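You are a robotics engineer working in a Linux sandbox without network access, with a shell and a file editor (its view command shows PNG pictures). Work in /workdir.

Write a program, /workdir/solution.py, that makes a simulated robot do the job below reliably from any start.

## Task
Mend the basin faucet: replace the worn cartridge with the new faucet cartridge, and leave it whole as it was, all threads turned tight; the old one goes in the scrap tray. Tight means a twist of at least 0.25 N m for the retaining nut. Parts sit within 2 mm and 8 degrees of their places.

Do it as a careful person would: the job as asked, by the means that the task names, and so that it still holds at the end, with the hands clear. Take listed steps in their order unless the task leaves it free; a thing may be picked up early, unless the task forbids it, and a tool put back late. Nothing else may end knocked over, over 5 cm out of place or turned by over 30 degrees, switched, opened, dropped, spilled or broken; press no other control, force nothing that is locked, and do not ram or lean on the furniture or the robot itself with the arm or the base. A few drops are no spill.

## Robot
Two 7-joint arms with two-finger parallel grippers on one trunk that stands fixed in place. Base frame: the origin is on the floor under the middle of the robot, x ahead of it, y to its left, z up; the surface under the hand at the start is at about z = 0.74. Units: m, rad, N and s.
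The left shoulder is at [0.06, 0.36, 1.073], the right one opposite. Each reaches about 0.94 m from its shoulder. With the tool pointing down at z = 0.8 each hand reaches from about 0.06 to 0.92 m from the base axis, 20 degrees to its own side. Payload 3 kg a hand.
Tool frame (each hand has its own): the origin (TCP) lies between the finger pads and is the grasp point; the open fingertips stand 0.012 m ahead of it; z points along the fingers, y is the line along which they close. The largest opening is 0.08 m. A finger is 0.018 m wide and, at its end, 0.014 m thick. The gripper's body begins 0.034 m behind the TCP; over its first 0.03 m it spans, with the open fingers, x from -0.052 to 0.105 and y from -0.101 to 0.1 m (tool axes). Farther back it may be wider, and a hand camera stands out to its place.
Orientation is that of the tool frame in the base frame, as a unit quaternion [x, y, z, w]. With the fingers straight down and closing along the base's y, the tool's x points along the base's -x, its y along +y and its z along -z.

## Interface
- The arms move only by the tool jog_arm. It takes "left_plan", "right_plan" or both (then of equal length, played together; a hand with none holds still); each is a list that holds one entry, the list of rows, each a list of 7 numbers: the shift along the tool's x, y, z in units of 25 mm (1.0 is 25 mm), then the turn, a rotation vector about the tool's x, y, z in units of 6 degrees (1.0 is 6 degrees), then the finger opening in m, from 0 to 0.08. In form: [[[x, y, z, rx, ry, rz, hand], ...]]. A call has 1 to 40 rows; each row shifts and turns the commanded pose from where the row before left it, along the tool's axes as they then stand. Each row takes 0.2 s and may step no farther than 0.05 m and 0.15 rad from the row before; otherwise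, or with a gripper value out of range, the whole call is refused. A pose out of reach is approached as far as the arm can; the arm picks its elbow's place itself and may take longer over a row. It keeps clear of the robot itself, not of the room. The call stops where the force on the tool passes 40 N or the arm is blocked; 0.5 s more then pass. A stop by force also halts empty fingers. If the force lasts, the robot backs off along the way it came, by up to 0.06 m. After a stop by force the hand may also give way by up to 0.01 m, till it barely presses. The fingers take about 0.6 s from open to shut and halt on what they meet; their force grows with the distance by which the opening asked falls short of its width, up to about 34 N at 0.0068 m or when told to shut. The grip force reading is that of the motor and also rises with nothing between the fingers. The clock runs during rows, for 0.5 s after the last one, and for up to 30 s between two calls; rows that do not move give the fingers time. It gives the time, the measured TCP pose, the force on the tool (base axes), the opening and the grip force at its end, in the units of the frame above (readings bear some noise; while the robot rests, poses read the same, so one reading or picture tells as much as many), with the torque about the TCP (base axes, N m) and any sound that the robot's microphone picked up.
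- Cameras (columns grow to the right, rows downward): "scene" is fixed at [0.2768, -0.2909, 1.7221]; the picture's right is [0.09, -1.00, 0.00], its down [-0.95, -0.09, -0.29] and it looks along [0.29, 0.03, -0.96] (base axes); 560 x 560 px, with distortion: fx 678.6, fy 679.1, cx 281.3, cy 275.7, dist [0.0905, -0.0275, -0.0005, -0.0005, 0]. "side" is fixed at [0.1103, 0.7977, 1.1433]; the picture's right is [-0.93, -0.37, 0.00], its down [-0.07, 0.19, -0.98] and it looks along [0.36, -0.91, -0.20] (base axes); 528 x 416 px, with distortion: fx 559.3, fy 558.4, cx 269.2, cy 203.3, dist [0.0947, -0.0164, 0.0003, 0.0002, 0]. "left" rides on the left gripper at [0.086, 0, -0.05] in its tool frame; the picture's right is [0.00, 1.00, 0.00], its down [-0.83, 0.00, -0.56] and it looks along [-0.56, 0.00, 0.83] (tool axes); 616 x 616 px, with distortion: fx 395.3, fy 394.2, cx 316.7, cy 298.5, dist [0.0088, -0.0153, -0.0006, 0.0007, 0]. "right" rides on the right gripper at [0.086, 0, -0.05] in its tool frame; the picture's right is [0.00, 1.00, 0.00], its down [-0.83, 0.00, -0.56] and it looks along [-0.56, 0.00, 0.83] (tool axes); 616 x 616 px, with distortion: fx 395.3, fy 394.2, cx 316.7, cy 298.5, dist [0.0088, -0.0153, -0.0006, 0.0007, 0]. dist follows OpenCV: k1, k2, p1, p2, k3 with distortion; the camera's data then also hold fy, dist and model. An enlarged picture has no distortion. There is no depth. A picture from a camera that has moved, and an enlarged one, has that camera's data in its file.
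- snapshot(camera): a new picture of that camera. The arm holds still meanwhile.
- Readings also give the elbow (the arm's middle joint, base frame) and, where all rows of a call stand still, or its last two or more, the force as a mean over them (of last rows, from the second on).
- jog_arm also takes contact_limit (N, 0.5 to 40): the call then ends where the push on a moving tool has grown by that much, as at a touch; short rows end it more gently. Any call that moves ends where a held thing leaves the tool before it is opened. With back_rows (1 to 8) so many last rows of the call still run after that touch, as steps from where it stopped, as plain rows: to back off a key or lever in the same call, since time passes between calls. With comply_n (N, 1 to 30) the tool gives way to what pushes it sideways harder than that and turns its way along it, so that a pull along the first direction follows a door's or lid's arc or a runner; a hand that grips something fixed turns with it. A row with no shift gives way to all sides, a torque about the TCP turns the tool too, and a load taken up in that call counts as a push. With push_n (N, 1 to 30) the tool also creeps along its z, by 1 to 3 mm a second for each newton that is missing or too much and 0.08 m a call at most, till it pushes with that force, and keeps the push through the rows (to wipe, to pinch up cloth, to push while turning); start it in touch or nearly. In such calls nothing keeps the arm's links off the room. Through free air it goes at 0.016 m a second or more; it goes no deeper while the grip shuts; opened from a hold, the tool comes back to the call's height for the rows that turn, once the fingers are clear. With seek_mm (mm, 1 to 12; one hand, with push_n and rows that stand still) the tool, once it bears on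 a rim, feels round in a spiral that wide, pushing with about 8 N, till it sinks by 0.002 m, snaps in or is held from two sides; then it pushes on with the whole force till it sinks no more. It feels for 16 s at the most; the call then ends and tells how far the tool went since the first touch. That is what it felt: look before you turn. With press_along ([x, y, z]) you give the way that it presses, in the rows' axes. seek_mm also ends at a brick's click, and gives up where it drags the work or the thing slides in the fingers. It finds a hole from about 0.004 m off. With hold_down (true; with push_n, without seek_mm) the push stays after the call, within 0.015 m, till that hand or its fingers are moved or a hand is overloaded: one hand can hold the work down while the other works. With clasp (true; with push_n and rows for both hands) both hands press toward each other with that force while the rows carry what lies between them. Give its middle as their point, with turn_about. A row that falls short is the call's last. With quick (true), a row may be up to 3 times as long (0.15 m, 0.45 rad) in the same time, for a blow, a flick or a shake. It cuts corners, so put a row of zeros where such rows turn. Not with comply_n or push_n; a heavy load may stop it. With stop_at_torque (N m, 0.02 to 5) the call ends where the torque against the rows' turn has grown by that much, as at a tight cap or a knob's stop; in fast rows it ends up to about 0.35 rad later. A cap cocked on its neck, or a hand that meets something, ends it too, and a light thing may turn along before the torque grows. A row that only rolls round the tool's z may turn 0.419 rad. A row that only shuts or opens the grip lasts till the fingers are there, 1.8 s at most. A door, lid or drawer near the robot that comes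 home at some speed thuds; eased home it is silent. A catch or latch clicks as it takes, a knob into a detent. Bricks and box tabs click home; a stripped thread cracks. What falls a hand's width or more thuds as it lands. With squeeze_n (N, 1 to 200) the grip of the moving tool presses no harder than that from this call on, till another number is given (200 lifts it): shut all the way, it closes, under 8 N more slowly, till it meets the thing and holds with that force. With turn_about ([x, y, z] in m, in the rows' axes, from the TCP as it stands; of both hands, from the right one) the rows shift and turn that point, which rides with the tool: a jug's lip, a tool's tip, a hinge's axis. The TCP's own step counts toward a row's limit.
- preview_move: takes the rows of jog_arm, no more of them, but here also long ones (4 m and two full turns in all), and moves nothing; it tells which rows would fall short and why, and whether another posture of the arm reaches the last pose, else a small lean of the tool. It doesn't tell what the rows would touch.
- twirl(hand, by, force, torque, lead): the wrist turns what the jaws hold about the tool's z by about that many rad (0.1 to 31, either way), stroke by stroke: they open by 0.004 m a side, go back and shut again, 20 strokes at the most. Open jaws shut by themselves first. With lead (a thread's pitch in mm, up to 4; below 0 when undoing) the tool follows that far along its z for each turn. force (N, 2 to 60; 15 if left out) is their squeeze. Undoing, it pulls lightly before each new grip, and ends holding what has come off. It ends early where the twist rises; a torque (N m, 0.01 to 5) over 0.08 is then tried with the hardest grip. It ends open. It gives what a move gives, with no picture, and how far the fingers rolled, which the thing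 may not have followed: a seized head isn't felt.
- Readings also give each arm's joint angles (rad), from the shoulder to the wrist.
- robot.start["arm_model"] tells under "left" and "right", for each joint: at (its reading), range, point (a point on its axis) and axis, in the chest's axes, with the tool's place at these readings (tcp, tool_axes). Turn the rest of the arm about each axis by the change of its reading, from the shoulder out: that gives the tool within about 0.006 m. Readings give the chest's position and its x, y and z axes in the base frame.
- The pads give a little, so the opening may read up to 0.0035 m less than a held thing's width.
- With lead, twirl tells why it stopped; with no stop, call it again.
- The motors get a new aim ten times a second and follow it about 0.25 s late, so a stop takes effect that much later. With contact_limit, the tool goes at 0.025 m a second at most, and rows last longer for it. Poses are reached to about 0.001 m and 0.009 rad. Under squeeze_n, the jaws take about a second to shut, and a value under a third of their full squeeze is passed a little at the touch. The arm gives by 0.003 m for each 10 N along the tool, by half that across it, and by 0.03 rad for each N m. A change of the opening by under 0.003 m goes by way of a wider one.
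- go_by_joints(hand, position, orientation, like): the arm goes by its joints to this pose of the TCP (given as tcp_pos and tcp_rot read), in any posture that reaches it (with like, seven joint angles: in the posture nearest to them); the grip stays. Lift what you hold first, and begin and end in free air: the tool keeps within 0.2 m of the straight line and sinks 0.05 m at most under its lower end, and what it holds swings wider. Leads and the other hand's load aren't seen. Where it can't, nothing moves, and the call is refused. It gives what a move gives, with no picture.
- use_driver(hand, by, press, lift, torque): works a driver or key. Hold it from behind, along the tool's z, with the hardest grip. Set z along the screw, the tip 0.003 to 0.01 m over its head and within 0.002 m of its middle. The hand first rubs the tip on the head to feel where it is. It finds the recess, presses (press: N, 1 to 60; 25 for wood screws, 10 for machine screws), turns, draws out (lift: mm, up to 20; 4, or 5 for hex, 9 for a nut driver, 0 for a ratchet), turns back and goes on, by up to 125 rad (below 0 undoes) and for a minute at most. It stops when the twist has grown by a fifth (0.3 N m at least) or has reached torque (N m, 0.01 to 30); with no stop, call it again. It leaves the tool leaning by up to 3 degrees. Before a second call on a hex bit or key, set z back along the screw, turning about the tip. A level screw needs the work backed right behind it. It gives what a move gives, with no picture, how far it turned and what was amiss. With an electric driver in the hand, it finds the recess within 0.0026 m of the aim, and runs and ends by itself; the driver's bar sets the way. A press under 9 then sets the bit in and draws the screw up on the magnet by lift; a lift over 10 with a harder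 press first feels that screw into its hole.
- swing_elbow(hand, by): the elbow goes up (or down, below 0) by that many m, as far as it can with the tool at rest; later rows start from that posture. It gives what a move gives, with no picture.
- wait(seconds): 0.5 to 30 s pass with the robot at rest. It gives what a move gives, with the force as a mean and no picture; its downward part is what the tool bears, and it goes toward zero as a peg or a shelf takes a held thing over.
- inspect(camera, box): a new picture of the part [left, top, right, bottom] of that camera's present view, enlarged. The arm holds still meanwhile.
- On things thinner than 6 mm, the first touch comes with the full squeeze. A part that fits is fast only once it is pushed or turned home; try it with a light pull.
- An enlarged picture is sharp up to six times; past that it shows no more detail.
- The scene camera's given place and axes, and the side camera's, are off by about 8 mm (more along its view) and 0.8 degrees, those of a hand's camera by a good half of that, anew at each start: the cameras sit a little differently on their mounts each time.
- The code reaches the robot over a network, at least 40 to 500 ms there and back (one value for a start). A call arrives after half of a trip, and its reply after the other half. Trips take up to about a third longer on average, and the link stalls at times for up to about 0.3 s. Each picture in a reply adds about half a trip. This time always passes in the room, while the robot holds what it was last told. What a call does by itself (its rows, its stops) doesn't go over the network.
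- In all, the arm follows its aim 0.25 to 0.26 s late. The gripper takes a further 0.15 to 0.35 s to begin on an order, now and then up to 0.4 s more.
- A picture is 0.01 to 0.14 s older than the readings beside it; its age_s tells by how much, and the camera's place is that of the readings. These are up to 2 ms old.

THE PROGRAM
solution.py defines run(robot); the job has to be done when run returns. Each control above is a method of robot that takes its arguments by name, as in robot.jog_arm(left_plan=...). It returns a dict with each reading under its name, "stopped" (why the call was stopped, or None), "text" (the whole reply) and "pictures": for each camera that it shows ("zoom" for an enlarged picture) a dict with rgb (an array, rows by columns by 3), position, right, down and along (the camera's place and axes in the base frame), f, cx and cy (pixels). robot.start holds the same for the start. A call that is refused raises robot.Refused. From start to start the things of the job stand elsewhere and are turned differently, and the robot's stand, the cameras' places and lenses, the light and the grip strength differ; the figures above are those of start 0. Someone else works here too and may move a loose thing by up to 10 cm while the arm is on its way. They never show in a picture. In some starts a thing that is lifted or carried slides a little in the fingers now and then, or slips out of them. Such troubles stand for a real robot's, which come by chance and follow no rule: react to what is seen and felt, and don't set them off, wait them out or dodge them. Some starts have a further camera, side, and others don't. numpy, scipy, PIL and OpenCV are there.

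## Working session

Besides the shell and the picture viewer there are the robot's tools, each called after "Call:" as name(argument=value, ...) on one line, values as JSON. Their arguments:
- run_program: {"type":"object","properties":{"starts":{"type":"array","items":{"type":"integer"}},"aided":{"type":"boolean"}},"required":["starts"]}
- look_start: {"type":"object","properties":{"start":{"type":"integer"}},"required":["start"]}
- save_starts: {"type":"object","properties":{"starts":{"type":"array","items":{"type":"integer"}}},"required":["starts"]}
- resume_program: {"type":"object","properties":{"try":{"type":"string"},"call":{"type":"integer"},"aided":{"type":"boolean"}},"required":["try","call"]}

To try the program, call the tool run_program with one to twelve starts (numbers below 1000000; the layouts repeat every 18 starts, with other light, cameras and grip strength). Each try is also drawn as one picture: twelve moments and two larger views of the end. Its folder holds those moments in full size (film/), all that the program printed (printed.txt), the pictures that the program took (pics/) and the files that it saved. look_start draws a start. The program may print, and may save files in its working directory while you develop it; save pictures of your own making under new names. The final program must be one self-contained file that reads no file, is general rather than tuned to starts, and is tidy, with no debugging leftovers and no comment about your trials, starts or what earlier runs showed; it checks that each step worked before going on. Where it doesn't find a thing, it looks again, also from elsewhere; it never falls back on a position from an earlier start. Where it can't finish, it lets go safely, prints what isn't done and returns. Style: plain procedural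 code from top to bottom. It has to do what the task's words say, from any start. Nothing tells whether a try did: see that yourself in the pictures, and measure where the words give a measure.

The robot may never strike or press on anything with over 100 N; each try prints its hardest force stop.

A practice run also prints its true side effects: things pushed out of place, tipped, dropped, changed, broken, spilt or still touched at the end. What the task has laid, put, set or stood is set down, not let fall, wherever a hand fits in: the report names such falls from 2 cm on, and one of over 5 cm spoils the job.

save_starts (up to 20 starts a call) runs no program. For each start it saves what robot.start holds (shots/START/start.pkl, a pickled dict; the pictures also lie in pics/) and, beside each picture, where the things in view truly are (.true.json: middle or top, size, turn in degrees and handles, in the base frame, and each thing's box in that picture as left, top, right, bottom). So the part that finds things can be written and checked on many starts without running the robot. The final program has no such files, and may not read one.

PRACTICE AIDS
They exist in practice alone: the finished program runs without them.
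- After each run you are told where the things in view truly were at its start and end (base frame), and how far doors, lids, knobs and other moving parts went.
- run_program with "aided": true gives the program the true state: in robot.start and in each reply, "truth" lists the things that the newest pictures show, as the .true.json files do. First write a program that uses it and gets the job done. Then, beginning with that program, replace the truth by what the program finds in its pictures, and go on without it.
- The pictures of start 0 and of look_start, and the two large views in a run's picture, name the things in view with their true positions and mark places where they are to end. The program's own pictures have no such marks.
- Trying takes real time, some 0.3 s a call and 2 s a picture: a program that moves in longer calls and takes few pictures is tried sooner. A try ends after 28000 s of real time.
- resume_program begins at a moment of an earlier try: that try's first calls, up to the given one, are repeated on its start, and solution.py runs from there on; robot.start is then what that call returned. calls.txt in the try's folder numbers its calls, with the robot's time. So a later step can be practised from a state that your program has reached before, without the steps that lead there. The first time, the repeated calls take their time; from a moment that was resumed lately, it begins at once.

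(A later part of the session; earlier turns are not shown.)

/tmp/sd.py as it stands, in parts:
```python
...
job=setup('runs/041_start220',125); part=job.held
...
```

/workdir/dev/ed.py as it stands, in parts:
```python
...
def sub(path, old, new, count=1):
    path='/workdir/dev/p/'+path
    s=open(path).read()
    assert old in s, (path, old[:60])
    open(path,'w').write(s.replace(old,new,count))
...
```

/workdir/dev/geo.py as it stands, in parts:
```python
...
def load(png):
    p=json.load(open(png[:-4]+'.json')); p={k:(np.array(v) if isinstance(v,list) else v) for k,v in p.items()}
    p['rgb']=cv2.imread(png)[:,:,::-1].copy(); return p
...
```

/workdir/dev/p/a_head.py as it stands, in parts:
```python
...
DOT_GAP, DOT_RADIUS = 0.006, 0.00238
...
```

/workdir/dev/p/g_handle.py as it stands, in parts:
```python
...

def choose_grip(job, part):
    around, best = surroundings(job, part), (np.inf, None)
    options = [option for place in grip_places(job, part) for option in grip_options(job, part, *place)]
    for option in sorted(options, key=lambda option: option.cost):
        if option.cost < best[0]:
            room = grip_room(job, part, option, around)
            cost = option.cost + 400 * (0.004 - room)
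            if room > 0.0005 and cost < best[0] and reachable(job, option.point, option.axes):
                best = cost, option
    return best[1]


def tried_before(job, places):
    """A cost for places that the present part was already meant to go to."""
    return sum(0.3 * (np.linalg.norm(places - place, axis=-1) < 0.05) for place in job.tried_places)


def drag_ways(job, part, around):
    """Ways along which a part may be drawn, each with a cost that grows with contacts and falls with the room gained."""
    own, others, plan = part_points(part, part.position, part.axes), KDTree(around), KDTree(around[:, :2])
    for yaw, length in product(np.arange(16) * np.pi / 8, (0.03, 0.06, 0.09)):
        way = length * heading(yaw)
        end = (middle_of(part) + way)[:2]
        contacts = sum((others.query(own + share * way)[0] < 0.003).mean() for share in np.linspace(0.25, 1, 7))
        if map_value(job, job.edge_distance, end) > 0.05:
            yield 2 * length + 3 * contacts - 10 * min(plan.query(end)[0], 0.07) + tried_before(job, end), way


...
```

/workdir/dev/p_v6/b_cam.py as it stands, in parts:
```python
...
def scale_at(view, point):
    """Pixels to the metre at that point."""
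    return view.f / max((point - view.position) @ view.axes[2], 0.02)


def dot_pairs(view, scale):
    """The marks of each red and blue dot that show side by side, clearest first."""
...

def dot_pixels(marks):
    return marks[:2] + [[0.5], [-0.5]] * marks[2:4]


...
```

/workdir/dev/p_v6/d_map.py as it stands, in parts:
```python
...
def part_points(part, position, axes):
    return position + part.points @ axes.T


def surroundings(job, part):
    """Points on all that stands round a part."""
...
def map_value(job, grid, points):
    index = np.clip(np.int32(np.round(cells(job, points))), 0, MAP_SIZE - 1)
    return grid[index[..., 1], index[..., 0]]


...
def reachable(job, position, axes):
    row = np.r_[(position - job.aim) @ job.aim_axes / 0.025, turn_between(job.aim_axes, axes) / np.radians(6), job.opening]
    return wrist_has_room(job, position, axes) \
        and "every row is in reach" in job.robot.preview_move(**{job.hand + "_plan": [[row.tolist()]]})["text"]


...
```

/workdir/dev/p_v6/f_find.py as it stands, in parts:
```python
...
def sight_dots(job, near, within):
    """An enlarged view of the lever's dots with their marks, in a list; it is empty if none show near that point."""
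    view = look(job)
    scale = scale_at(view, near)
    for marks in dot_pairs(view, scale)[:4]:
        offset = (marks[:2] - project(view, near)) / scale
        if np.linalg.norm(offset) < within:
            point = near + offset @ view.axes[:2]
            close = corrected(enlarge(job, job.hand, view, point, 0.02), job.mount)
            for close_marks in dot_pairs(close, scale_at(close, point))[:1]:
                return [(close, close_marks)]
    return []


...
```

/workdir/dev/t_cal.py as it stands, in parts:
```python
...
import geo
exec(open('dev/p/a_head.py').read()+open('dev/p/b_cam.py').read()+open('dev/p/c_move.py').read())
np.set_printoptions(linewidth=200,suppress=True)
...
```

View /tmp/m.png

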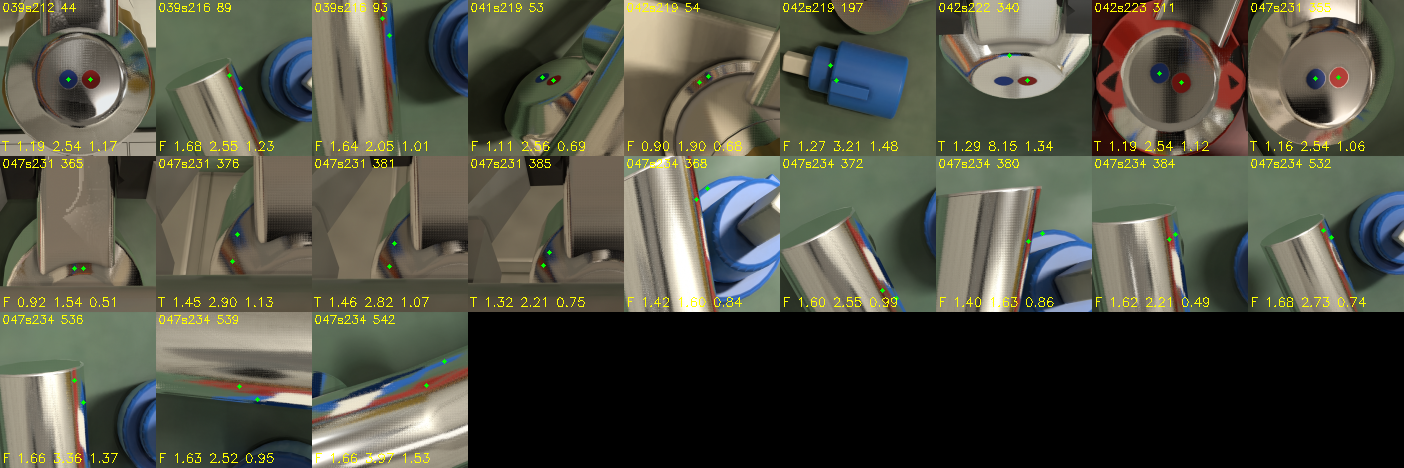

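```bash
cd /workdir && python - <<'E'
exec(open('dev/ed.py').read())
sub('b_cam.py','''def dot_pixels(marks):''','''def are_dots(marks, scale):
    """Whether sharply seen marks have the dots' size and spacing, unlike a gleam of red and blue on the chrome."""
    shape = marks[6] * np.eye(2) + [[marks[4], marks[5]], [marks[5], -marks[4]]]
    size = (marks[6] + np.hypot(*marks[4:6])) / scale / DOT_RADIUS
    spacing = np.linalg.norm(np.linalg.pinv(shape) @ marks[2:4]) * DOT_RADIUS / DOT_GAP
    return 0.7 < size < 1.4 and abs(spacing - 1) < 0.07


def dot_pixels(marks):''')
sub('f_find.py','''            for close_marks in dot_pairs(close, scale_at(close, point))[:1]:
                return [(close, close_marks)]''','''            for close_marks in dot_pairs(close, scale_at(close, point)):
                if are_dots(close_marks, scale_at(close, point)):
                    return [(close, close_marks)]''')
sub('g_handle.py','''def choose_grip(job, part):
    around, best = surroundings(job, part), (np.inf, None)
''','''def brushing(part, others, way):
    """How much a part brushes against other things when it is moved that way."""
    own = part_points(part, part.position, part.axes)
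    return sum((others.query(own + share * way)[0] < 0.003).mean() for share in np.linspace(0.25, 1, 7))


def choose_grip(job, part):
    around, best = surroundings(job, part), (np.inf, None)
    others = KDTree(around)
''')
sub('g_handle.py','''            if room > 0.0005 and cost < best[0] and reachable(job, option.point, option.axes):
                best = cost, option''','''            if room > 0.0005 and cost < best[0]:
                cost += 30 * brushing(part, others, option.way) if option.way.any() else 0
                if cost < best[0] and reachable(job, option.point, option.axes):
                    best = cost, option''')
sub('g_handle.py','''    own, others, plan = part_points(part, part.position, part.axes), KDTree(around), KDTree(around[:, :2])
''','''    others, plan = KDTree(around), KDTree(around[:, :2])
''')
sub('g_handle.py','''        contacts = sum((others.query(own + share * way)[0] < 0.003).mean() for share in np.linspace(0.25, 1, 7))
        if map_value(job, job.edge_distance, end) > 0.05:
            yield 2 * length + 3 * contacts - 10 * min(plan.query(end)[0], 0.07) + tried_before(job, end), way''','''        if map_value(job, job.edge_distance, end) > 0.05:
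            room = min(plan.query(end)[0], 0.07)
            yield 2 * length + 3 * brushing(part, others, way) - 10 * room + tried_before(job, end), way''')
E
python dev/calls.py runs/047_start231 366 385 j | cut -c1-250 | sed "s/F \[[^]]*\] T \[[^]]*\]//; s/{'hand.*//"; echo; python dev/calls.py runs/047_start234 605 612 j | cut -c1-250| sed "s/F \[[^]]*\] T \[[^]]*\]//; s/{'hand.*//"; python dev/calls.py runs/047_start234 644 654 j | cut -c1-250| sed "s/F \[[^]]*\] T \[[^]]*\]//; s/{'hand.*//"; cat dev/t_grip.py
```

```text
366 preview_move None
367 718.5 0 [ 0.4927 -0.2631  0.7824] y76.1 t40  w 0.0224 E [ 0.26 -0.26  1.31] [ 0.5   0.5  -0.1   2.24 -0.62  0.97 -0.43] 
368 727.6 28 [ 0.4673 -0.3474  0.8895] y13.3 t11  w 0.0224 E [ 0.12 -0.37  1.39] [ 0.28 -0.08 -0.26  2.75 -0.48  0.39  0.23] {'contact_limit': 8} 
369 735.0 27 [ 0.4617 -0.3675  0.7742] y-0.8 t16  w 0.022 E [ 0.26 -0.37  1.33] [ 0.04  0.39 -0.22  2.47 -2.05 -0.02  1.93] {'contact_limit': 8} stopped in row 24 (right hand): the force on the tool changed by 
370 736.4 4 [ 0.4614 -0.3673  0.7835] y-0.7 t16  w 0.022 E [ 0.24 -0.38  1.34] [-0.02  0.35 -0.18  2.52 -1.9  -0.    1.75] {'contact_limit': 12} 
371 snapshot right
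372 738.0 0 [ 0.4617 -0.3675  0.7837] y-0.7 t16  w 0.022 E [ 0.24 -0.4   1.35] [-0.26  0.34  0.06  2.55 -1.84  0.07  1.65] 
373 740.4 6 [ 0.458  -0.3644  0.79  ] y-8.3 t20  w 0.022 E [ 0.23 -0.42  1.35] [-0.52  0.33  0.33  2.55 -2.15  0.15  2.06] {'contact_limit': 8} stopped in row 5 (right hand): the arm was blocked (forearm on someth
374 741.6 4 [ 0.4577 -0.3634  0.7935] y-8.0 t20  w 0.022 E [ 0.22 -0.43  1.35] [-0.57  0.32  0.37  2.56 -2.11  0.15  2.  ] {'contact_limit': 12} stopped in row 4 (right hand): the arm was blocked (forearm on so
375 snapshot right
376 inspect right
377 743.8 0 [ 0.458  -0.3629  0.7939] y-8.0 t20  w 0.022 E [ 0.22 -0.43  1.35] [-0.58  0.32  0.38  2.56 -2.1   0.16  2.  ] 
378 746.2 9 [ 0.4569 -0.3771  0.8146] y-11.6 t22  w 0.022 E [ 0.2  -0.43  1.36] [-0.68  0.26  0.44  2.59 -2.14  0.12  2.06] {'contact_limit': 8} stopped in row 8 (right hand): the arm was blocked (forearm on so
379 747.3 4 [ 0.457  -0.3774  0.8177] y-11.7 t22  w 0.022 E [ 0.2  -0.43  1.36] [-0.7   0.25  0.46  2.6  -2.12  0.12  2.04] {'contact_limit': 12} stopped in row 3 (right hand): the arm was blocked (forearm on s
380 snapshot right
381 inspect right
382 750.1 0 [ 0.456  -0.3645  0.8169] y-11.7 t22  w 0.022 E [ 0.2  -0.42  1.36] [-0.68  0.24  0.48  2.61 -2.09  0.14  2.05] 
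383 753.3 8 [ 0.458  -0.3851  0.8539] y-13.9 t23  w 0.022 E [ 0.17 -0.41  1.38] [-0.68  0.11  0.4   2.65 -1.91  0.03  1.86] {'contact_limit': 8} 
384 snapshot right
385 inspect right

605 preview_move None
606 preview_move None
607 1653.4 0 [ 0.51   -0.343   0.9242] y15.8 t20  w 0.0795 E [ 0.18 -0.37  1.37] [-0.55  0.14  0.62  2.29 -0.17  1.09 -0.09] 
608 1655.1 16 [ 0.5093 -0.342   0.9237] y15.9 t20  w 0.0795 E [ 0.18 -0.43  1.37] [-1.08  0.29  1.17  2.28 -0.36  1.13  0.06]  stopped in row 1 (right hand): the arm was blocked (forearm on somethi
609 1657.0 6 [ 0.5092 -0.3429  0.9378] y15.8 t20  w 0.064 E [ 0.17 -0.42  1.37] [-1.11  0.24  1.2   2.27 -0.31  1.16  0.02] {'contact_limit': 12} 
610 1658.5 4 [ 0.5089 -0.3433  0.9532] y15.8 t20  w 0.064 E [ 0.17 -0.41  1.38] [-1.15  0.18  1.23  2.27 -0.25  1.18 -0.03] {'contact_limit': 8} 
611 1663.3 16 [ 0.449  -0.3622  0.8326] y5.0 t34  w 0.064 E [ 0.16 -0.26  1.36] [-1.84 -0.3   2.02  2.68  2.61  0.32 -2.4 ]  
612 snapshot right
644 preview_move None
645 1761.7 33 [ 0.5856 -0.487   0.8416] y85.7 t52  w 0.0409 E [ 0.24 -0.09  1.13] [-1.9  -1.3   1.94  2.21  0.51  0.65 -1.68] {'contact_limit': 8} 
646 1766.6 21 [ 0.5854 -0.4865  0.7994] y85.6 t52  w 0.0409 E [ 0.25 -0.09  1.11] [-1.95 -1.34  2.02  2.17  0.52  0.61 -1.64] {'contact_limit': 4.0} 
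647 1769.4 21 [ 0.5887 -0.4852  0.7865] y84.7 t51  w 0.0409 E [ 0.25 -0.1   1.11] [-1.96 -1.35  2.04  2.15  0.53  0.59 -1.61] {'contact_limit': 4.0} stopped in row 11 (right hand): the arm was blocked (forearm 
648 1771.0 5 [ 0.5886 -0.4848  0.8049] y84.5 t51  w 0.0409 E [ 0.24 -0.09  1.12] [-1.95 -1.32  2.01  2.17  0.52  0.61 -1.63]  
649 preview_move None
650 1780.7 27 [ 0.5041 -0.4584  0.794 ] y-0.5 t56  w 0.0409 E [ 0.34 -0.19  1.11] [-2.37 -1.36  1.98  1.68  0.72  1.87 -0.76] {'contact_limit': 8} stopped in row 24 (right hand): the arm was blocked (forearm on
651 1782.2 4 [ 0.505  -0.4581  0.8039] y-0.5 t56  w 0.0409 E [ 0.34 -0.19  1.11] [-2.37 -1.35  1.97  1.68  0.7   1.88 -0.77] {'contact_limit': 12} 
652 1787.0 12 [ 0.4962 -0.4556  0.7959] y-4.5 t57  w 0.0409 E [ 0.34 -0.2   1.11] [-2.38 -1.35  1.99  1.68  0.72  1.91 -0.72] {'contact_limit': 8} 
653 1789.7 17 [ 0.5013 -0.4578  0.7836] y-4.8 t57  w 0.0409 E [ 0.35 -0.2   1.1 ] [-2.4  -1.36  2.    1.66  0.74  1.89 -0.71] {'contact_limit': 4.0} stopped in row 10 (right hand): the arm was blocked (forearm 
654 1791.4 5 [ 0.5011 -0.4577  0.8028] y-4.6 t57  w 0.0409 E [ 0.34 -0.2   1.11] [-2.39 -1.34  1.98  1.68  0.72  1.91 -0.72]  
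exec(open('/workdir/dev/ds.py').read())
import time
def setup(run,i):
    S,J=load_run(run); s=[s for s in S if s.i==i][0]; job=job_of(J,s)
    fa=job.faucet; tmp=SimpleNamespace(); make_things(tmp); fa.points=tmp.faucet.points; fa.solids=tmp.faucet.solids
    job.robot=SimpleNamespace(start=pickle.load(open("shots/%d/start.pkl"%(int(run.split("start")[1])%18),"rb")),preview_move=lambda **k:{"text":"every row is in reach"}); job.failed_grips=[]; job.tried_places=[]
    return job
def put(job,part,x,y,rot=(0,0,0),yaw=0,level=0):
    a=job.faucet.axes@turned(UP*yaw)@turned(np.array(rot,float))
    low=(part.points@a.T)[:,2].min()
    m=job.faucet.position+job.faucet.axes@[x/1000,y/1000,0]
    p=m-part.middle*a[:,2]; p[2]=job.table+level-low
    part.position,part.axes=p,a
def tell(job,part,tag):
    t=time.time()
    try:
        o=choose_grip(job,part)
        pitch=np.degrees(np.arcsin(o.axes[:,2]@heading(back_yaw(o.axes))))
        s="w %.3f yaw %.0f pitch %.0f way %s open %.3f z %.4f cost %.2f room %.4f"%(o.width,np.degrees(back_yaw(o.axes)),pitch,int(o.way.any()),o.opening-o.width,o.point[2]-job.table,o.cost,grip_room(job,part,o,surroundings(job,part)))
        t1=time.time()-t
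        if o.cost>0.9:
            job.held,job.in_hand=part,(o.axes.T@(part.position-o.point),o.axes.T@part.axes)
            job.last=dict(job.last); job.last[job.hand+'_grip_width']=o.width
            places=parking_places(job,part); places = places[np.unique(np.int32(np.geomspace(1, len(places), 60))) - 1]
            p,a=choose_set_down(job,places,job.table); job.held=None
            s+=" | down %s yaw %.0f pitch %.0f -> tilt %.0f"%(((p-job.faucet.position)@job.faucet.axes).round(3),np.degrees(back_yaw(a)),np.degrees(np.arcsin(a[:,2]@heading(back_yaw(a)))),np.degrees(tilt_of(a@job.in_hand[1])))
    except GiveUp as e: s=str(e); t1=0; job.held=None
    print(tag,s,"%.1fs %.1fs"%(t1,time.time()-t))
if __name__=="__main__":
    job=setup('runs/026_start2',153); print([len(p.points) for p in job.parts+[job.tray,job.faucet]],len(hand_points(0.05)))
    n=job.nut
    for x,y in ():
        put(job,n,x,y); tell(job,n,"nut %d %d"%(x,y))
    put(job,n,160,-60,(np.pi,0,0)); tell(job,n,"nut flipped")
    for yaw in (0,1,2,3): put(job,n,160,-60,(0,-np.pi/2,0),yaw); tell(job,n,"nut lying %d"%yaw)
    put(job,n,152,72)
    L=job.lever; tell(job,L,"lever"); keep=L.position,L.axes
    for tag,rot in zip(("flipped","side","side2"),[Rotation.from_matrix(m).as_rotvec() for m in L.stances]):
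        for yaw in (0,2): put(job,L,130,-100,rot,yaw); tell(job,L,"lever %s %d"%(tag,yaw))
    put(job,L,141,12,yaw=0.19); tell(job,L,"lever before spout")
    put(job,L,70,-50,Rotation.from_matrix(L.stances[0]).as_rotvec(),-0.5); tell(job,L,"lever flipped by spout")
    put(job,L,100,0,yaw=0); tell(job,L,"lever under spout")
    put(job,L,100,-50,yaw=1.57); tell(job,L,"lever handle under spout")
    L.position,L.axes=keep
    c=job.new
    put(job,c,160,-60); tell(job,c,"new")
    put(job,c,100,-32); tell(job,c,"new by spout")
    for yaw in (0,1,2,3): put(job,c,160,-60,(0,-np.pi/2,0),yaw); tell(job,c,"new lying %d"%yaw)
    put(job,c,100,22,(0,-np.pi/2,0),np.pi); tell(job,c,"new along spout")
    put(job,c,85,0,(0,-np.pi/2,0),np.pi); tell(job,c,"new under spout")
    put(job,c,80,0,(0,-np.pi/2,0),1.5); tell(job,c,"new across under spout")
```

```bash
cd /workdir && cat > /tmp/j.py <<'E'
import pickle,glob,numpy as np
from scipy.spatial.transform import Rotation
np.set_printoptions(linewidth=220,suppress=True)
for f in sorted(glob.glob('runs/04[1237]_*/calls.pkl')+glob.glob('runs/039_*/calls.pkl')):
    C,J=pickle.load(open(f,'rb')); h=J['hand']; out=[]; n=0; prev=None
    for i,(nm,kw,r,st) in enumerate(C):
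        if h+'_tcp_pos' not in r: continue
        R=Rotation.from_quat(r[h+'_tcp_rot']).as_matrix(); q=np.array(r[h+'_joint angles'])
        pitch=np.degrees(np.arccos(min(1,-R[2,2])))
        if abs(pitch-20)<1 and r[h+'_tcp_pos'][2]>0.91 and r[h+'_grip_width']>0.078 and nm=='jog_arm':
            n+=1
            if abs(q[2])>1.5 or abs(q[4])>1.3: out.append('T%d%s'%(i+1,str(q[[0,1,2,4]].round(1).tolist()).replace(' ','')))
        if 'blocked' in (r['stopped'] or ''):
            out.append('B%d(%s y%.2f j1 %.1f j6 %.1f)'%(i+1,r['stopped'].split('(')[2].split(' ')[0],r[h+'_elbow'][1],q[0],q[5]))
    if out: print(f[5:17],n,len(out),' '.join(out[:7]))
E
python /tmp/j.py
```

```text
039_start211 23 8 B77(forearm y-0.43 j1 1.3 j6 0.3) B78(forearm y-0.43 j1 1.3 j6 0.3) B79(forearm y-0.44 j1 1.2 j6 0.3) B80(forearm y-0.43 j1 1.1 j6 0.3) B81(forearm y-0.43 j1 1.3 j6 0.3) B82(forearm y-0.43 j1 1.3 j6 0.3) B83(forearm y-0.43 j1 1.2 j6 0.3)Traceback (most recent call last):
  File "/tmp/j.py", line 14, in <module>
    out.append('B%d(%s y%.2f j1 %.1f j6 %.1f)'%(i+1,r['stopped'].split('(')[2].split(' ')[0],r[h+'_elbow'][1],q[0],q[5]))
                                                    ~~~~~~~~~~~~~~~~~~~~~~~^^^
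IndexError: list index out of range
```

```bash
cd /workdir && wc -l dev/p/*.py && cat dev/mk.sh && cat dev/p/a_head.py dev/p/b_cam.py dev/p/c_move.py
```

```text
  145 dev/p/a_head.py
  162 dev/p/b_cam.py
  154 dev/p/c_move.py
  167 dev/p/d_map.py
  119 dev/p/e_faucet.py
  407 dev/p/f_find.py
  407 dev/p/g_handle.py
  200 dev/p/h_job.py
 1761 total
cd /workdir; cat dev/p/[a-y]_*.py "$@" dev/z_dev.py > solution.py; python3 -c "import ast;ast.parse(open('solution.py').read())"
"""Replaces the cartridge of a basin faucet with one hand, guided by that hand's camera."""
from contextlib import suppress
from itertools import product
from types import SimpleNamespace

import cv2
import numpy as np
from scipy.optimize import least_squares
from scipy.spatial import ConvexHull, KDTree
from scipy.spatial.transform import Rotation

UP = np.array([0.0, 0.0, 1.0])
FINGERTIP = 0.012
WRIST_RANGE, WRIST_LIMIT = 1.9, 2.7
ELBOW_ROOM = 0.035
DOT_GAP, DOT_RADIUS = 0.006, 0.00238
RED_LESS_BLUE = np.array([0.688, -0.231, -0.688])
DOT_NOISE = np.array([0.2, 0.2, 0.05, 0.05, 0.014, 0.014, 0.04]) / 1000
HUB_HEIGHT, HANDLE_WIDTH = 0.0247, 0.021
LEVER_SEAT, NUT_SEAT, CARTRIDGE_SEAT = 0.124, 0.087, 0.070
PLATE = np.array([(-0.048, -0.074, 0), (0.041, 0.074, 0.02)])
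TRAY_FLOOR, TRAY_HEIGHT = 0.004, 0.035
UNDER_SPOUT = np.array([[(0.03, -0.013, 0), (0.127, 0.013, 0.05)]])
CAMERA_PLACE = np.array([0.086, 0.0, -0.05])
HAND = [[(-0.024, -0.101, -0.06), (0.024, 0.101, -0.034)], [(-0.032, -0.104, -0.12), (0.032, 0.104, -0.06)],
        [(-0.053, -0.016, -0.085), (-0.03, 0.016, -0.045)], [(0.03, -0.016, -0.1), (0.112, 0.016, -0.06)],
        [(0.075, -0.016, -0.06), (0.1, 0.016, -0.05)], [(-0.06, -0.06, -0.22), (0.06, 0.06, -0.12)]]
LIKENESS, BORE_EDGE = 0.6, 0.15
THREAD_PITCH, THREAD_LENGTH = 0.0015, 0.0045
STROKE, TIGHT = np.radians(100), 0.5
FINGER_ROOM, TIP_ROOM, SQUEEZE = 0.022, 0.003, 0.008
PITCHES = np.arange(-10, 7) / 10
NUDGES = np.array([(0, 0), (0, 0), (1, 0), (-1, 0), (0, 0.8), (0, -0.8), (0, 0), (1.8, 0), (-1.8, 0)]) / 1000
CELL, MAP_SIZE = 0.004, 280


class GiveUp(Exception):
    """The job cannot go on."""


class Slipped(Exception):
    """The part has left the fingers."""


# ---------------------------------------------------------------- shapes
# A thing is a list of convex solids. Its origin is the middle of its foot, x points to its front, z up.

def turned_solid(*profile):
    """A round solid through the (radius, height) pairs."""
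    angles = np.linspace(0, 2 * np.pi, 32, endpoint=False)
    return np.array([[r * np.cos(a), r * np.sin(a), z] for r, z in profile for a in angles])


def drum(radius, bottom, top, bevel=0.0):
    return turned_solid((radius - bevel, bottom), (radius, bottom + bevel), (radius, top - bevel), (radius - bevel, top))


def block(xs, ys, zs, rise=0.0):
    return np.array([[x, y, z + rise * (x == xs[1])] for x in xs for y in ys for z in zs])


def lattice(xs, ys, zs):
    return np.stack(np.meshgrid(xs, ys, zs), -1).reshape(-1, 3)


def filling(low, high, spacing):
    """Points all through the box with these corners."""
    return lattice(*map(np.linspace, low, high, 2 + np.int32((high - low) / spacing)))


def skin(solid):
    """Points all over a solid."""
    points, faces = filling(solid.min(0), solid.max(0), 0.005), ConvexHull(solid).equations
    depth = (points @ faces[:, :3].T + faces[:, 3]).max(1)
    return np.vstack([solid, points[(depth < 1e-6) & (depth > -0.003)]])


def thing(name, solids, stances=(), least_shown=0.4, **more):
    """Stances are the ways it can rest on the table, each as a pitch and a roll."""
    more.setdefault("coloured_lying", more.get("coloured"))
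    return SimpleNamespace(name=name, solids=solids, points=np.vstack([skin(solid) for solid in solids]),
                           stances=[Rotation.from_euler("YX", stance).as_matrix() for stance in stances],
                           least_shown=least_shown, position=None, axes=np.eye(3), **more)


def make_things(job):
    job.faucet = thing("faucet", [
        block(*PLATE.T), block((-0.012, 0.012), (-0.093, 0.093), (0, 0.006)),
        drum(0.03, 0, 0.025), drum(0.026, 0, 0.084), drum(0.0215, 0.084, 0.093),
        block((0.02, 0.125), (-0.012, 0.012), (0.047, 0.076), 0.0135)])
    job.tray = thing("scrap tray", [
        block((-0.075, 0.075), (-0.06, 0.06), (0, TRAY_FLOOR)),
        *[block((-0.075, 0.075), (0.056 * side, 0.06 * side), (0, TRAY_HEIGHT)) for side in (-1, 1)],
        *[block((0.071 * side, 0.075 * side), (-0.06, 0.06), (0, TRAY_HEIGHT)) for side in (-1, 1)]],
        [(0, 0)], colour="red", coloured=[block((-0.075, 0.075), (-0.06, 0.06), (0, TRAY_HEIGHT))], pale=[],
        hold=0, middle=0.02, radius=0.07)
    hub = turned_solid((0.021, 0), (0.021, 0.016), (0.012, HUB_HEIGHT))
    handle = block((0.012, 0.082), (-HANDLE_WIDTH / 2, HANDLE_WIDTH / 2), (0.016, 0.022), 0.0095)
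    not_mirroring = turned_solid((0.021, 0), (0.021, 0.016), (0.002, HUB_HEIGHT)) * [0.74, 1, 1]
    job.lever = thing(
        "lever", [hub, handle], [(-0.07, np.pi), (0.13, np.pi / 2), (0.13, -np.pi / 2)],
        colour="other", coloured=[hub, handle], coloured_lying=[not_mirroring, handle], pale=[], least_shown=0.75,
        dots=[turned_solid((DOT_RADIUS, HUB_HEIGHT)) + [0, side * DOT_GAP / 2, 0] for side in (-1, 1)],
        seat=LEVER_SEAT, slack=0.004, hold=0.005, spare=0.01, sides=12, width=0.042, radius=0.021, middle=0.008)
    ring, standing_or_lying = [drum(0.027, 0, 0.024, 0.0005)], [(0, 0), (-np.pi / 2, 0)]
    job.nut = thing("nut", ring, standing_or_lying, colour="brass", coloured=ring, pale=[], seat=NUT_SEAT,
                    slack=0.0066, hold=0.018, spare=0.004, sides=36, width=0.054, radius=0.027, middle=0.012)
    body = [drum(0.0175, 0, 0.038, 0.0008), drum(0.012, 0.036, 0.05, 0.0008),
            block((0.015, 0.0205), (-0.003, 0.003), (0.016, 0.036))]
    stem = [block((-0.0045, 0.0045), (-0.0045, 0.0045), (0.05, 0.066))]
    job.old, job.new = [
        thing(name, body + stem, standing_or_lying, colour=colour, coloured=coloured, pale=pale, seat=CARTRIDGE_SEAT,
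              slack=0.003, hold=0.0645, spare=0.002, sides=4, width=0.009, radius=0.0175, middle=0.024)
        for name, colour, coloured, pale in (("worn cartridge", "brown", body + stem, []),
                                            ("new cartridge", "blue", body, stem))]
    job.parts = [job.lever, job.nut, job.old, job.new]


def placed(solids, position, axes):
    return [position + solid @ axes.T for solid in solids]


def heading(yaw):
    return np.array([np.cos(yaw), np.sin(yaw), 0.0])


def yaw_of(direction):
    return np.arctan2(direction[1], direction[0])


def wrap(angle):
    return (angle + np.pi) % (2 * np.pi) - np.pi


def turned(rotation_vector):
    return Rotation.from_rotvec(rotation_vector).as_matrix()


def turn_between(axes, other_axes):
    return Rotation.from_matrix(axes.T @ other_axes).as_rotvec()


def downward(yaw, pitch=0.0):
    """Tool axes: fingers down, the camera looking toward yaw. Pitch above 0 leans the fingers that way."""
    return Rotation.from_euler("ZY", [yaw, np.pi - pitch]).as_matrix()


# ---------------------------------------------------------------- pictures

def as_view(picture):
    """A picture as an ideal pinhole view."""
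    f, cx, cy = picture["f"], picture["cx"], picture["cy"]
    rgb = np.ascontiguousarray(picture["rgb"])
    if "dist" in picture:
        lens = np.array([[f, 0, cx], [0, picture.get("fy", f), cy], [0, 0, 1.0]])
        ideal = np.array([[f, 0, cx], [0, f, cy], [0, 0, 1.0]])
        rgb = cv2.undistort(rgb, lens, np.array(picture["dist"], float), None, ideal)
    axes = np.array([picture["right"], picture["down"], picture["along"]], float)
    return SimpleNamespace(rgb=rgb, f=f, centre=np.array([cx, cy], float), axes=axes,
                           position=np.array(picture["position"], float))


def corrected(view, mount):
    """The view with its camera shifted and turned on its mount."""
    result = SimpleNamespace(**vars(view))
    result.position = view.position + mount[:3] @ view.axes
    result.axes = turned(mount[3:]) @ view.axes
    return result


def project(view, points):
    local = (np.asarray(points) - view.position) @ view.axes.T
    return view.centre + view.f * local[..., :2] / np.maximum(local[..., 2:], 1e-3)


def at_height(view, pixels, z):
    """Where the rays through the pixels meet the level z."""
    flat = (np.asarray(pixels, float) - view.centre) / view.f
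    rays = flat @ view.axes[:2] + view.axes[2]
    return view.position + rays * (z - view.position[2]) / np.minimum(rays[..., 2:], -0.02)


def scale_at(view, point):
    """Pixels to the metre at that point."""
    return view.f / max((point - view.position) @ view.axes[2], 0.02)


def dot_pairs(view, scale):
    """The marks of each red and blue dot that show side by side, clearest first."""
    logs = np.log(view.rgb.astype(np.float32) + 12)
    radius = DOT_RADIUS * scale
    size = 2 * int(radius) + 3
    found = []
    for tint in (logs[..., 0] - logs[..., 1], logs[..., 2] - (logs[..., 0] + logs[..., 1]) / 2):
        blob = cv2.GaussianBlur(tint, (0, 0), 0.55 * radius) - cv2.GaussianBlur(tint, (0, 0), 1.6 * radius)
        rows, columns = np.nonzero((blob == cv2.dilate(blob, np.ones((size, size)))) & (blob > 0.04))
        found.append((tint, np.c_[columns, rows][np.argsort(-blob[rows, columns])[:300]]))
    (red, reds), (blue, blues) = found
    gaps = np.linalg.norm(reds[:, None] - blues[None], axis=2) / (DOT_GAP * scale)
    smooth = cv2.GaussianBlur(logs, (0, 0), max(0.12 * radius, 0.3))
    ring = np.exp(1j * np.linspace(0, 2 * np.pi, 24, endpoint=False))
    pairs = []
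    for i, j in zip(*np.nonzero((gaps > 0.45) & (gaps < 1.6))):
        one, other = complex(*reds[i]), complex(*blues[j])
        options = []
        for squash in (0.85, 0.5):
            around = (one + other) / 2 + (other - one) * (1.3 * ring.real + squash * 1j * ring.imag)
            grounds = [sample(tint, np.c_[around.real, around.imag]) for tint in (red, blue)]
            contrast = min(sample(red, reds[i]) - np.percentile(grounds[0], 90),
                           sample(blue, blues[j]) - np.percentile(grounds[1], 90))
            options.append((contrast - 0.3 * np.std(grounds, axis=1).sum(), *np.percentile(grounds, 75, axis=1)))
        clearness, red_ground, blue_ground = max(options)
        clearness -= 0.5 * np.linalg.norm(np.cross(sample(smooth, reds[i]) - sample(smooth, blues[j]), RED_LESS_BLUE))
        if clearness > 0.06 and in_picture(view, np.array([reds[i], blues[j]])).all():
            pairs.append((clearness, dot_marks(blob_shape(red - red_ground, reds[i], radius),
                                               blob_shape(blue - blue_ground, blues[j], radius))))
    return [marks for _, marks in sorted(pairs, key=lambda pair: -pair[0])]


def dot_marks(red, blue):
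    """Seven lengths in pixels: the middle of two dots, the way from blue to red, their flattening and their size."""
    spread = (red[1] + blue[1]) / 2
    root = np.sqrt(max(np.linalg.det(spread), 1e-9))
    (wide, skew), (_, high) = 2 * (spread + root * np.eye(2)) / np.sqrt(np.trace(spread) + 2 * root)
    return np.r_[(red[0] + blue[0]) / 2, red[0] - blue[0], (wide - high) / 2, skew, (wide + high) / 2]


def are_dots(marks, scale):
    """Whether sharply seen marks have the dots' size and spacing, unlike a gleam of red and blue on the chrome."""
    shape = marks[6] * np.eye(2) + [[marks[4], marks[5]], [marks[5], -marks[4]]]
    size = (marks[6] + np.hypot(*marks[4:6])) / scale / DOT_RADIUS
    spacing = np.linalg.norm(np.linalg.pinv(shape) @ marks[2:4]) * DOT_RADIUS / DOT_GAP
    return 0.7 < size < 1.4 and abs(spacing - 1) < 0.07


def dot_pixels(marks):
    return marks[:2] + [[0.5], [-0.5]] * marks[2:4]


def sample(image, pixels):
    pixels = np.asarray(pixels, np.float32)
    flat = pixels.reshape(-1, 1, 2)
    values = [cv2.remap(image, flat[i:i + 30000], None, cv2.INTER_LINEAR, borderMode=cv2.BORDER_REPLICATE)
              for i in range(0, len(flat), 30000)]
    return np.concatenate(values).reshape(pixels.shape[:-1] + image.shape[2:])


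def blob_shape(tint, pixel, radius):
    """The middle of the blob at that pixel, and its spread."""
    offsets = lattice(*[np.linspace(-1.5, 1.5, 61) * radius] * 2, [0])[:, :2]
    offsets = offsets[np.linalg.norm(offsets, axis=1) <= 1.5 * radius]
    middle = np.array(pixel, float)
    for _ in range(4):
        values = sample(tint, middle + offsets)
        weights = np.clip(values / max(np.percentile(values, 92), 1e-3), 0.3, 0.7) - 0.3 + 1e-9
        middle = middle + weights @ offsets / weights.sum()
    return middle, np.cov(offsets.T, aweights=weights)


def look(job, point=None, reach=0.06):
    """A view through the working hand's camera; with a point, an enlarged one of what lies round it."""
    view = corrected(as_view(job.robot.snapshot(camera=job.hand)["pictures"][job.hand]), job.mount)
    if point is not None:
        view = corrected(enlarge(job, job.hand, view, point, reach), job.mount)
    half = reading(job, "grip_width") / 2
    fingers = [block((-x, x), (side * (half + inner), side * (half + outer)), zs) for side in (-1, 1)
               for x, inner, outer, zs in ((0.0105, 0, 0.017, (-0.034, 0.0135)), (0.016, 0.005, 0.045, (-0.05, -0.008)))]
    view.hidden = shadow(view, placed(fingers, *tool_pose(job)))
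    return view


def shadow(view, solids):
    """The pixels that the solids cover."""
    mask = np.zeros(view.rgb.shape[:2], np.uint8)
    for solid in solids:
        cv2.fillConvexPoly(mask, cv2.convexHull(np.int32(np.clip(project(view, solid), -20000, 20000))), 1)
    return cv2.dilate(mask, np.ones((5, 5)))


def enlarge(job, camera, view, point, reach):
    size = np.array(view.rgb.shape[1::-1])
    half = int(np.clip(reach * scale_at(view, point), 45, size.min() // 2))
    u, v = np.clip(project(view, point), half, size - half).astype(int).tolist()
    return as_view(job.robot.inspect(camera=camera, box=[u - half, v - half, u + half, v + half])["pictures"]["zoom"])


def tints(view):
    """Redness and blueness of each pixel, whatever its brightness."""
    logs = np.log(cv2.GaussianBlur(view.rgb.astype(np.float32), (0, 0), 0.8) + 6)
    return logs[..., [0, 2]] - logs[..., [1]]


def shade(job, view, colour):
    """How surely each pixel has that colour, from 0 to 1."""
    if colour == "other":
        return 1 - np.maximum(shade(job, view, "table"), shade(job, view, "red"))
    red, blue = np.moveaxis(tints(view) - job.table_tint, 2, 0)
    excess = {"table": [(0.11 - np.hypot(red, blue)) * 3],
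              "red": [red - 0.52, blue + 0.16],
              "blue": [blue - 0.6 * red - 0.24],
              "brass": [-blue - 0.3, red + 0.05, 0.62 - red],
              "brown": [(red - 0.13) * 2, (0.115 - 0.25 * red - blue) * 3, (blue + 0.15 + 0.3 * red) * 2]}[colour]
    return np.float32(np.clip(0.5 + np.min(excess, axis=0) / 0.24, 0, 1))


def in_picture(view, pixels):
    return ((pixels > 2) & (pixels < np.array(view.rgb.shape[1::-1]) - 3)).all(-1)


# ---------------------------------------------------------------- moving

def reading(job, name):
    return np.array(job.last[job.hand + "_" + name])


def tool_pose(job):
    return reading(job, "tcp_pos"), Rotation.from_quat(reading(job, "tcp_rot")).as_matrix()


def use_hand(job, hand):
    job.hand = hand
    job.aim, job.aim_axes = tool_pose(job)
    job.opening = float(np.clip(reading(job, "grip_width"), 0, 0.08))


def rows_between(start, start_axes, end, end_axes, opening, step, turn_step):
    """Rows along a straight line, eased in and out."""
    turn = turn_between(start_axes, end_axes)
    count = max(1, int(np.ceil(max(np.linalg.norm(end - start) / step, np.linalg.norm(turn) / turn_step))))
    shares = np.ones(count)
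    if np.linalg.norm(end - start) > 0.012 and step > 0.006:
        shares = np.r_[0.4, np.ones(max(count - 1, 1)), 0.5, 0.15]
    rows, axes = [], start_axes
    for share in shares / shares.sum():
        rows.append([*(axes.T @ (end - start) * share / 0.025), *(turn * share / np.radians(6)), opening])
        axes = axes @ turned(turn * share)
    return rows


def roll_rows(angle, step, opening):
    count = max(1, int(np.ceil(abs(angle) / step)))
    return [[0, 0, 0, 0, 0, angle / count / np.radians(6), opening]] * count


def jog(job, rows, **options):
    """Plays rows and keeps track of the commanded pose; tells why they were stopped, or None."""
    for batch in np.array_split(np.array(rows, float), (len(rows) + 39) // 40):
        job.last = job.robot.jog_arm(**{job.hand + "_plan": [batch.tolist()]}, **options)
        for row in batch:
            job.aim = job.aim + job.aim_axes @ row[:3] * 0.025
            job.aim_axes = job.aim_axes @ turned(row[3:6] * np.radians(6))
        position, axes = tool_pose(job)
        turn = turn_between(job.aim_axes, axes)
        astray = np.linalg.norm(position - job.aim) > 0.003 or np.linalg.norm(turn) > 0.025
        trust = 1 if job.last["stopped"] or astray else 0.3
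        job.aim, job.aim_axes = job.aim + trust * (position - job.aim), job.aim_axes @ turned(trust * turn)
        if job.held and (reading(job, "grip_width") < job.opening + 0.0015 or "left the tool" in (job.last["stopped"] or "")):
            raise Slipped
        if job.last["stopped"]:
            return job.last["stopped"]
    return None


def move(job, *poses, step=0.035, turn_step=0.14, **options):
    """Straight lines through the poses, each (position, axes)."""
    rows, start, start_axes = [], job.aim, job.aim_axes
    for end, end_axes in poses:
        rows += rows_between(start, start_axes, end, end_axes, job.opening, step, turn_step)
        start, start_axes = end, end_axes
    return jog(job, rows, **options)


def shift(job, by, **options):
    return move(job, (job.aim + by, job.aim_axes), **options)


def settle(job, position, axes):
    """Goes to a pose near by, and again while the hand is found off it."""
    for _ in range(3):
        move(job, (position, axes), step=0.005)
        now, now_axes = tool_pose(job)
        if np.linalg.norm((position - now)[:2]) < 0.0012 and np.linalg.norm(turn_between(now_axes, axes)) < 0.015:
            break


def set_fingers(job, opening):
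    job.opening = opening
    jog(job, [[0, 0, 0, 0, 0, 0, opening]])
    return float(reading(job, "grip_width"))


def lower_to(job, z, force=4.0, step=0.003):
    """Goes straight down until something is touched or z is reached; tells whether it touched."""
    return bool(shift(job, UP * (z - job.aim[2]), step=step, contact_limit=force))


def shoulder(job, hand):
    start = job.robot.start
    return start["chest position"] + np.array(start["arm_model"][hand]["point"][1]) @ start["chest axes"]


def arm_at(job, angles):
    """How far the elbow stands out beyond the shoulder at these joint angles, and the tool's Jacobian."""
    model = job.robot.start["arm_model"][job.hand]
    rotation, offset, points, axes = np.eye(3), np.zeros(3), [], []
    for point, axis, change in zip(model["point"], model["axis"], angles - model["at"]):
        points.append(rotation @ point + offset)
        axes.append(rotation @ axis)
        turn = turned(axes[-1] * change)
        rotation, offset = turn @ rotation, turn @ (offset - points[-1]) + points[-1]
    levers = np.cross(axes, rotation @ model["tcp"] + offset - points)
    chest = np.array(job.robot.start["chest axes"])
    return (points[3][1] - points[0][1]) * np.sign(points[0][1]), np.hstack([levers @ chest, axes @ chest]).T


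def elbow_swing(job, angles, poses):
    """How far the arm may stand out on its way through the poses: farther where it is twisted or at a joint's end."""
    low, high = np.transpose(job.robot.start["arm_model"][job.hand]["range"])
    start, start_axes, way = job.aim, job.aim_axes, [angles]
    for end, end_axes in poses:
        change = np.r_[end - start, start_axes @ turn_between(start_axes, end_axes)]
        count = 1 + int(np.linalg.norm(change[:3]) / 0.025 + np.linalg.norm(change[3:]) / 0.15)
        for _ in range(count):
            way.append(way[-1] + np.linalg.pinv(arm_at(job, way[-1])[1], 0.01) @ change / count)
        start, start_axes = end, end_axes
    overrun = max((way - high).max(), (low - way).max())
    return max(arm_at(job, angles)[0] + 0.06 * max(abs(angles[0]) - 0.8, 0) for angles in way) \
        + (0.15 + 0.1 * overrun) * (overrun > 0)


def keep_elbow_in(job, poses):
    """In free air: shifts the elbow so that on the coming way it keeps off what stands beside the robot."""
    now = reading(job, "joint angles")
    best = elbow_swing(job, now, poses), now
    if best[0] <= ELBOW_ROOM:
        return
    for side in (-1, 1):
        angles = now
        for _ in range(9):
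            idle = np.linalg.svd(arm_at(job, angles)[1])[2][-1]
            angles = angles + 0.12 * side * np.sign(idle[0]) * idle
            swing = max(elbow_swing(job, angles, poses), ELBOW_ROOM - 0.012)
            if swing < best[0] - 0.002:
                best = swing, angles
    if best[1] is not now:
        with suppress(job.robot.Refused):
            job.last = job.robot.go_by_joints(hand=job.hand, position=job.aim.tolist(), like=best[1].tolist(),
                                              orientation=Rotation.from_matrix(job.aim_axes).as_quat().tolist())
        job.aim, job.aim_axes = tool_pose(job)


def glide(job, *poses):
    """A move through free air. With a part in hand it is slow and ends at a touch. Tells why it stopped, or None."""
    keep_elbow_in(job, [*poses, (poses[-1][0] - 0.04 * UP, poses[-1][1])])
    return move(job, *poses, step=0.015, contact_limit=8) if job.held else move(job, *poses)


def fly(job, *poses):
    stopped = glide(job, *poses)
    if stopped:
        raise GiveUp("the arm was stopped on its way: " + stopped)
```

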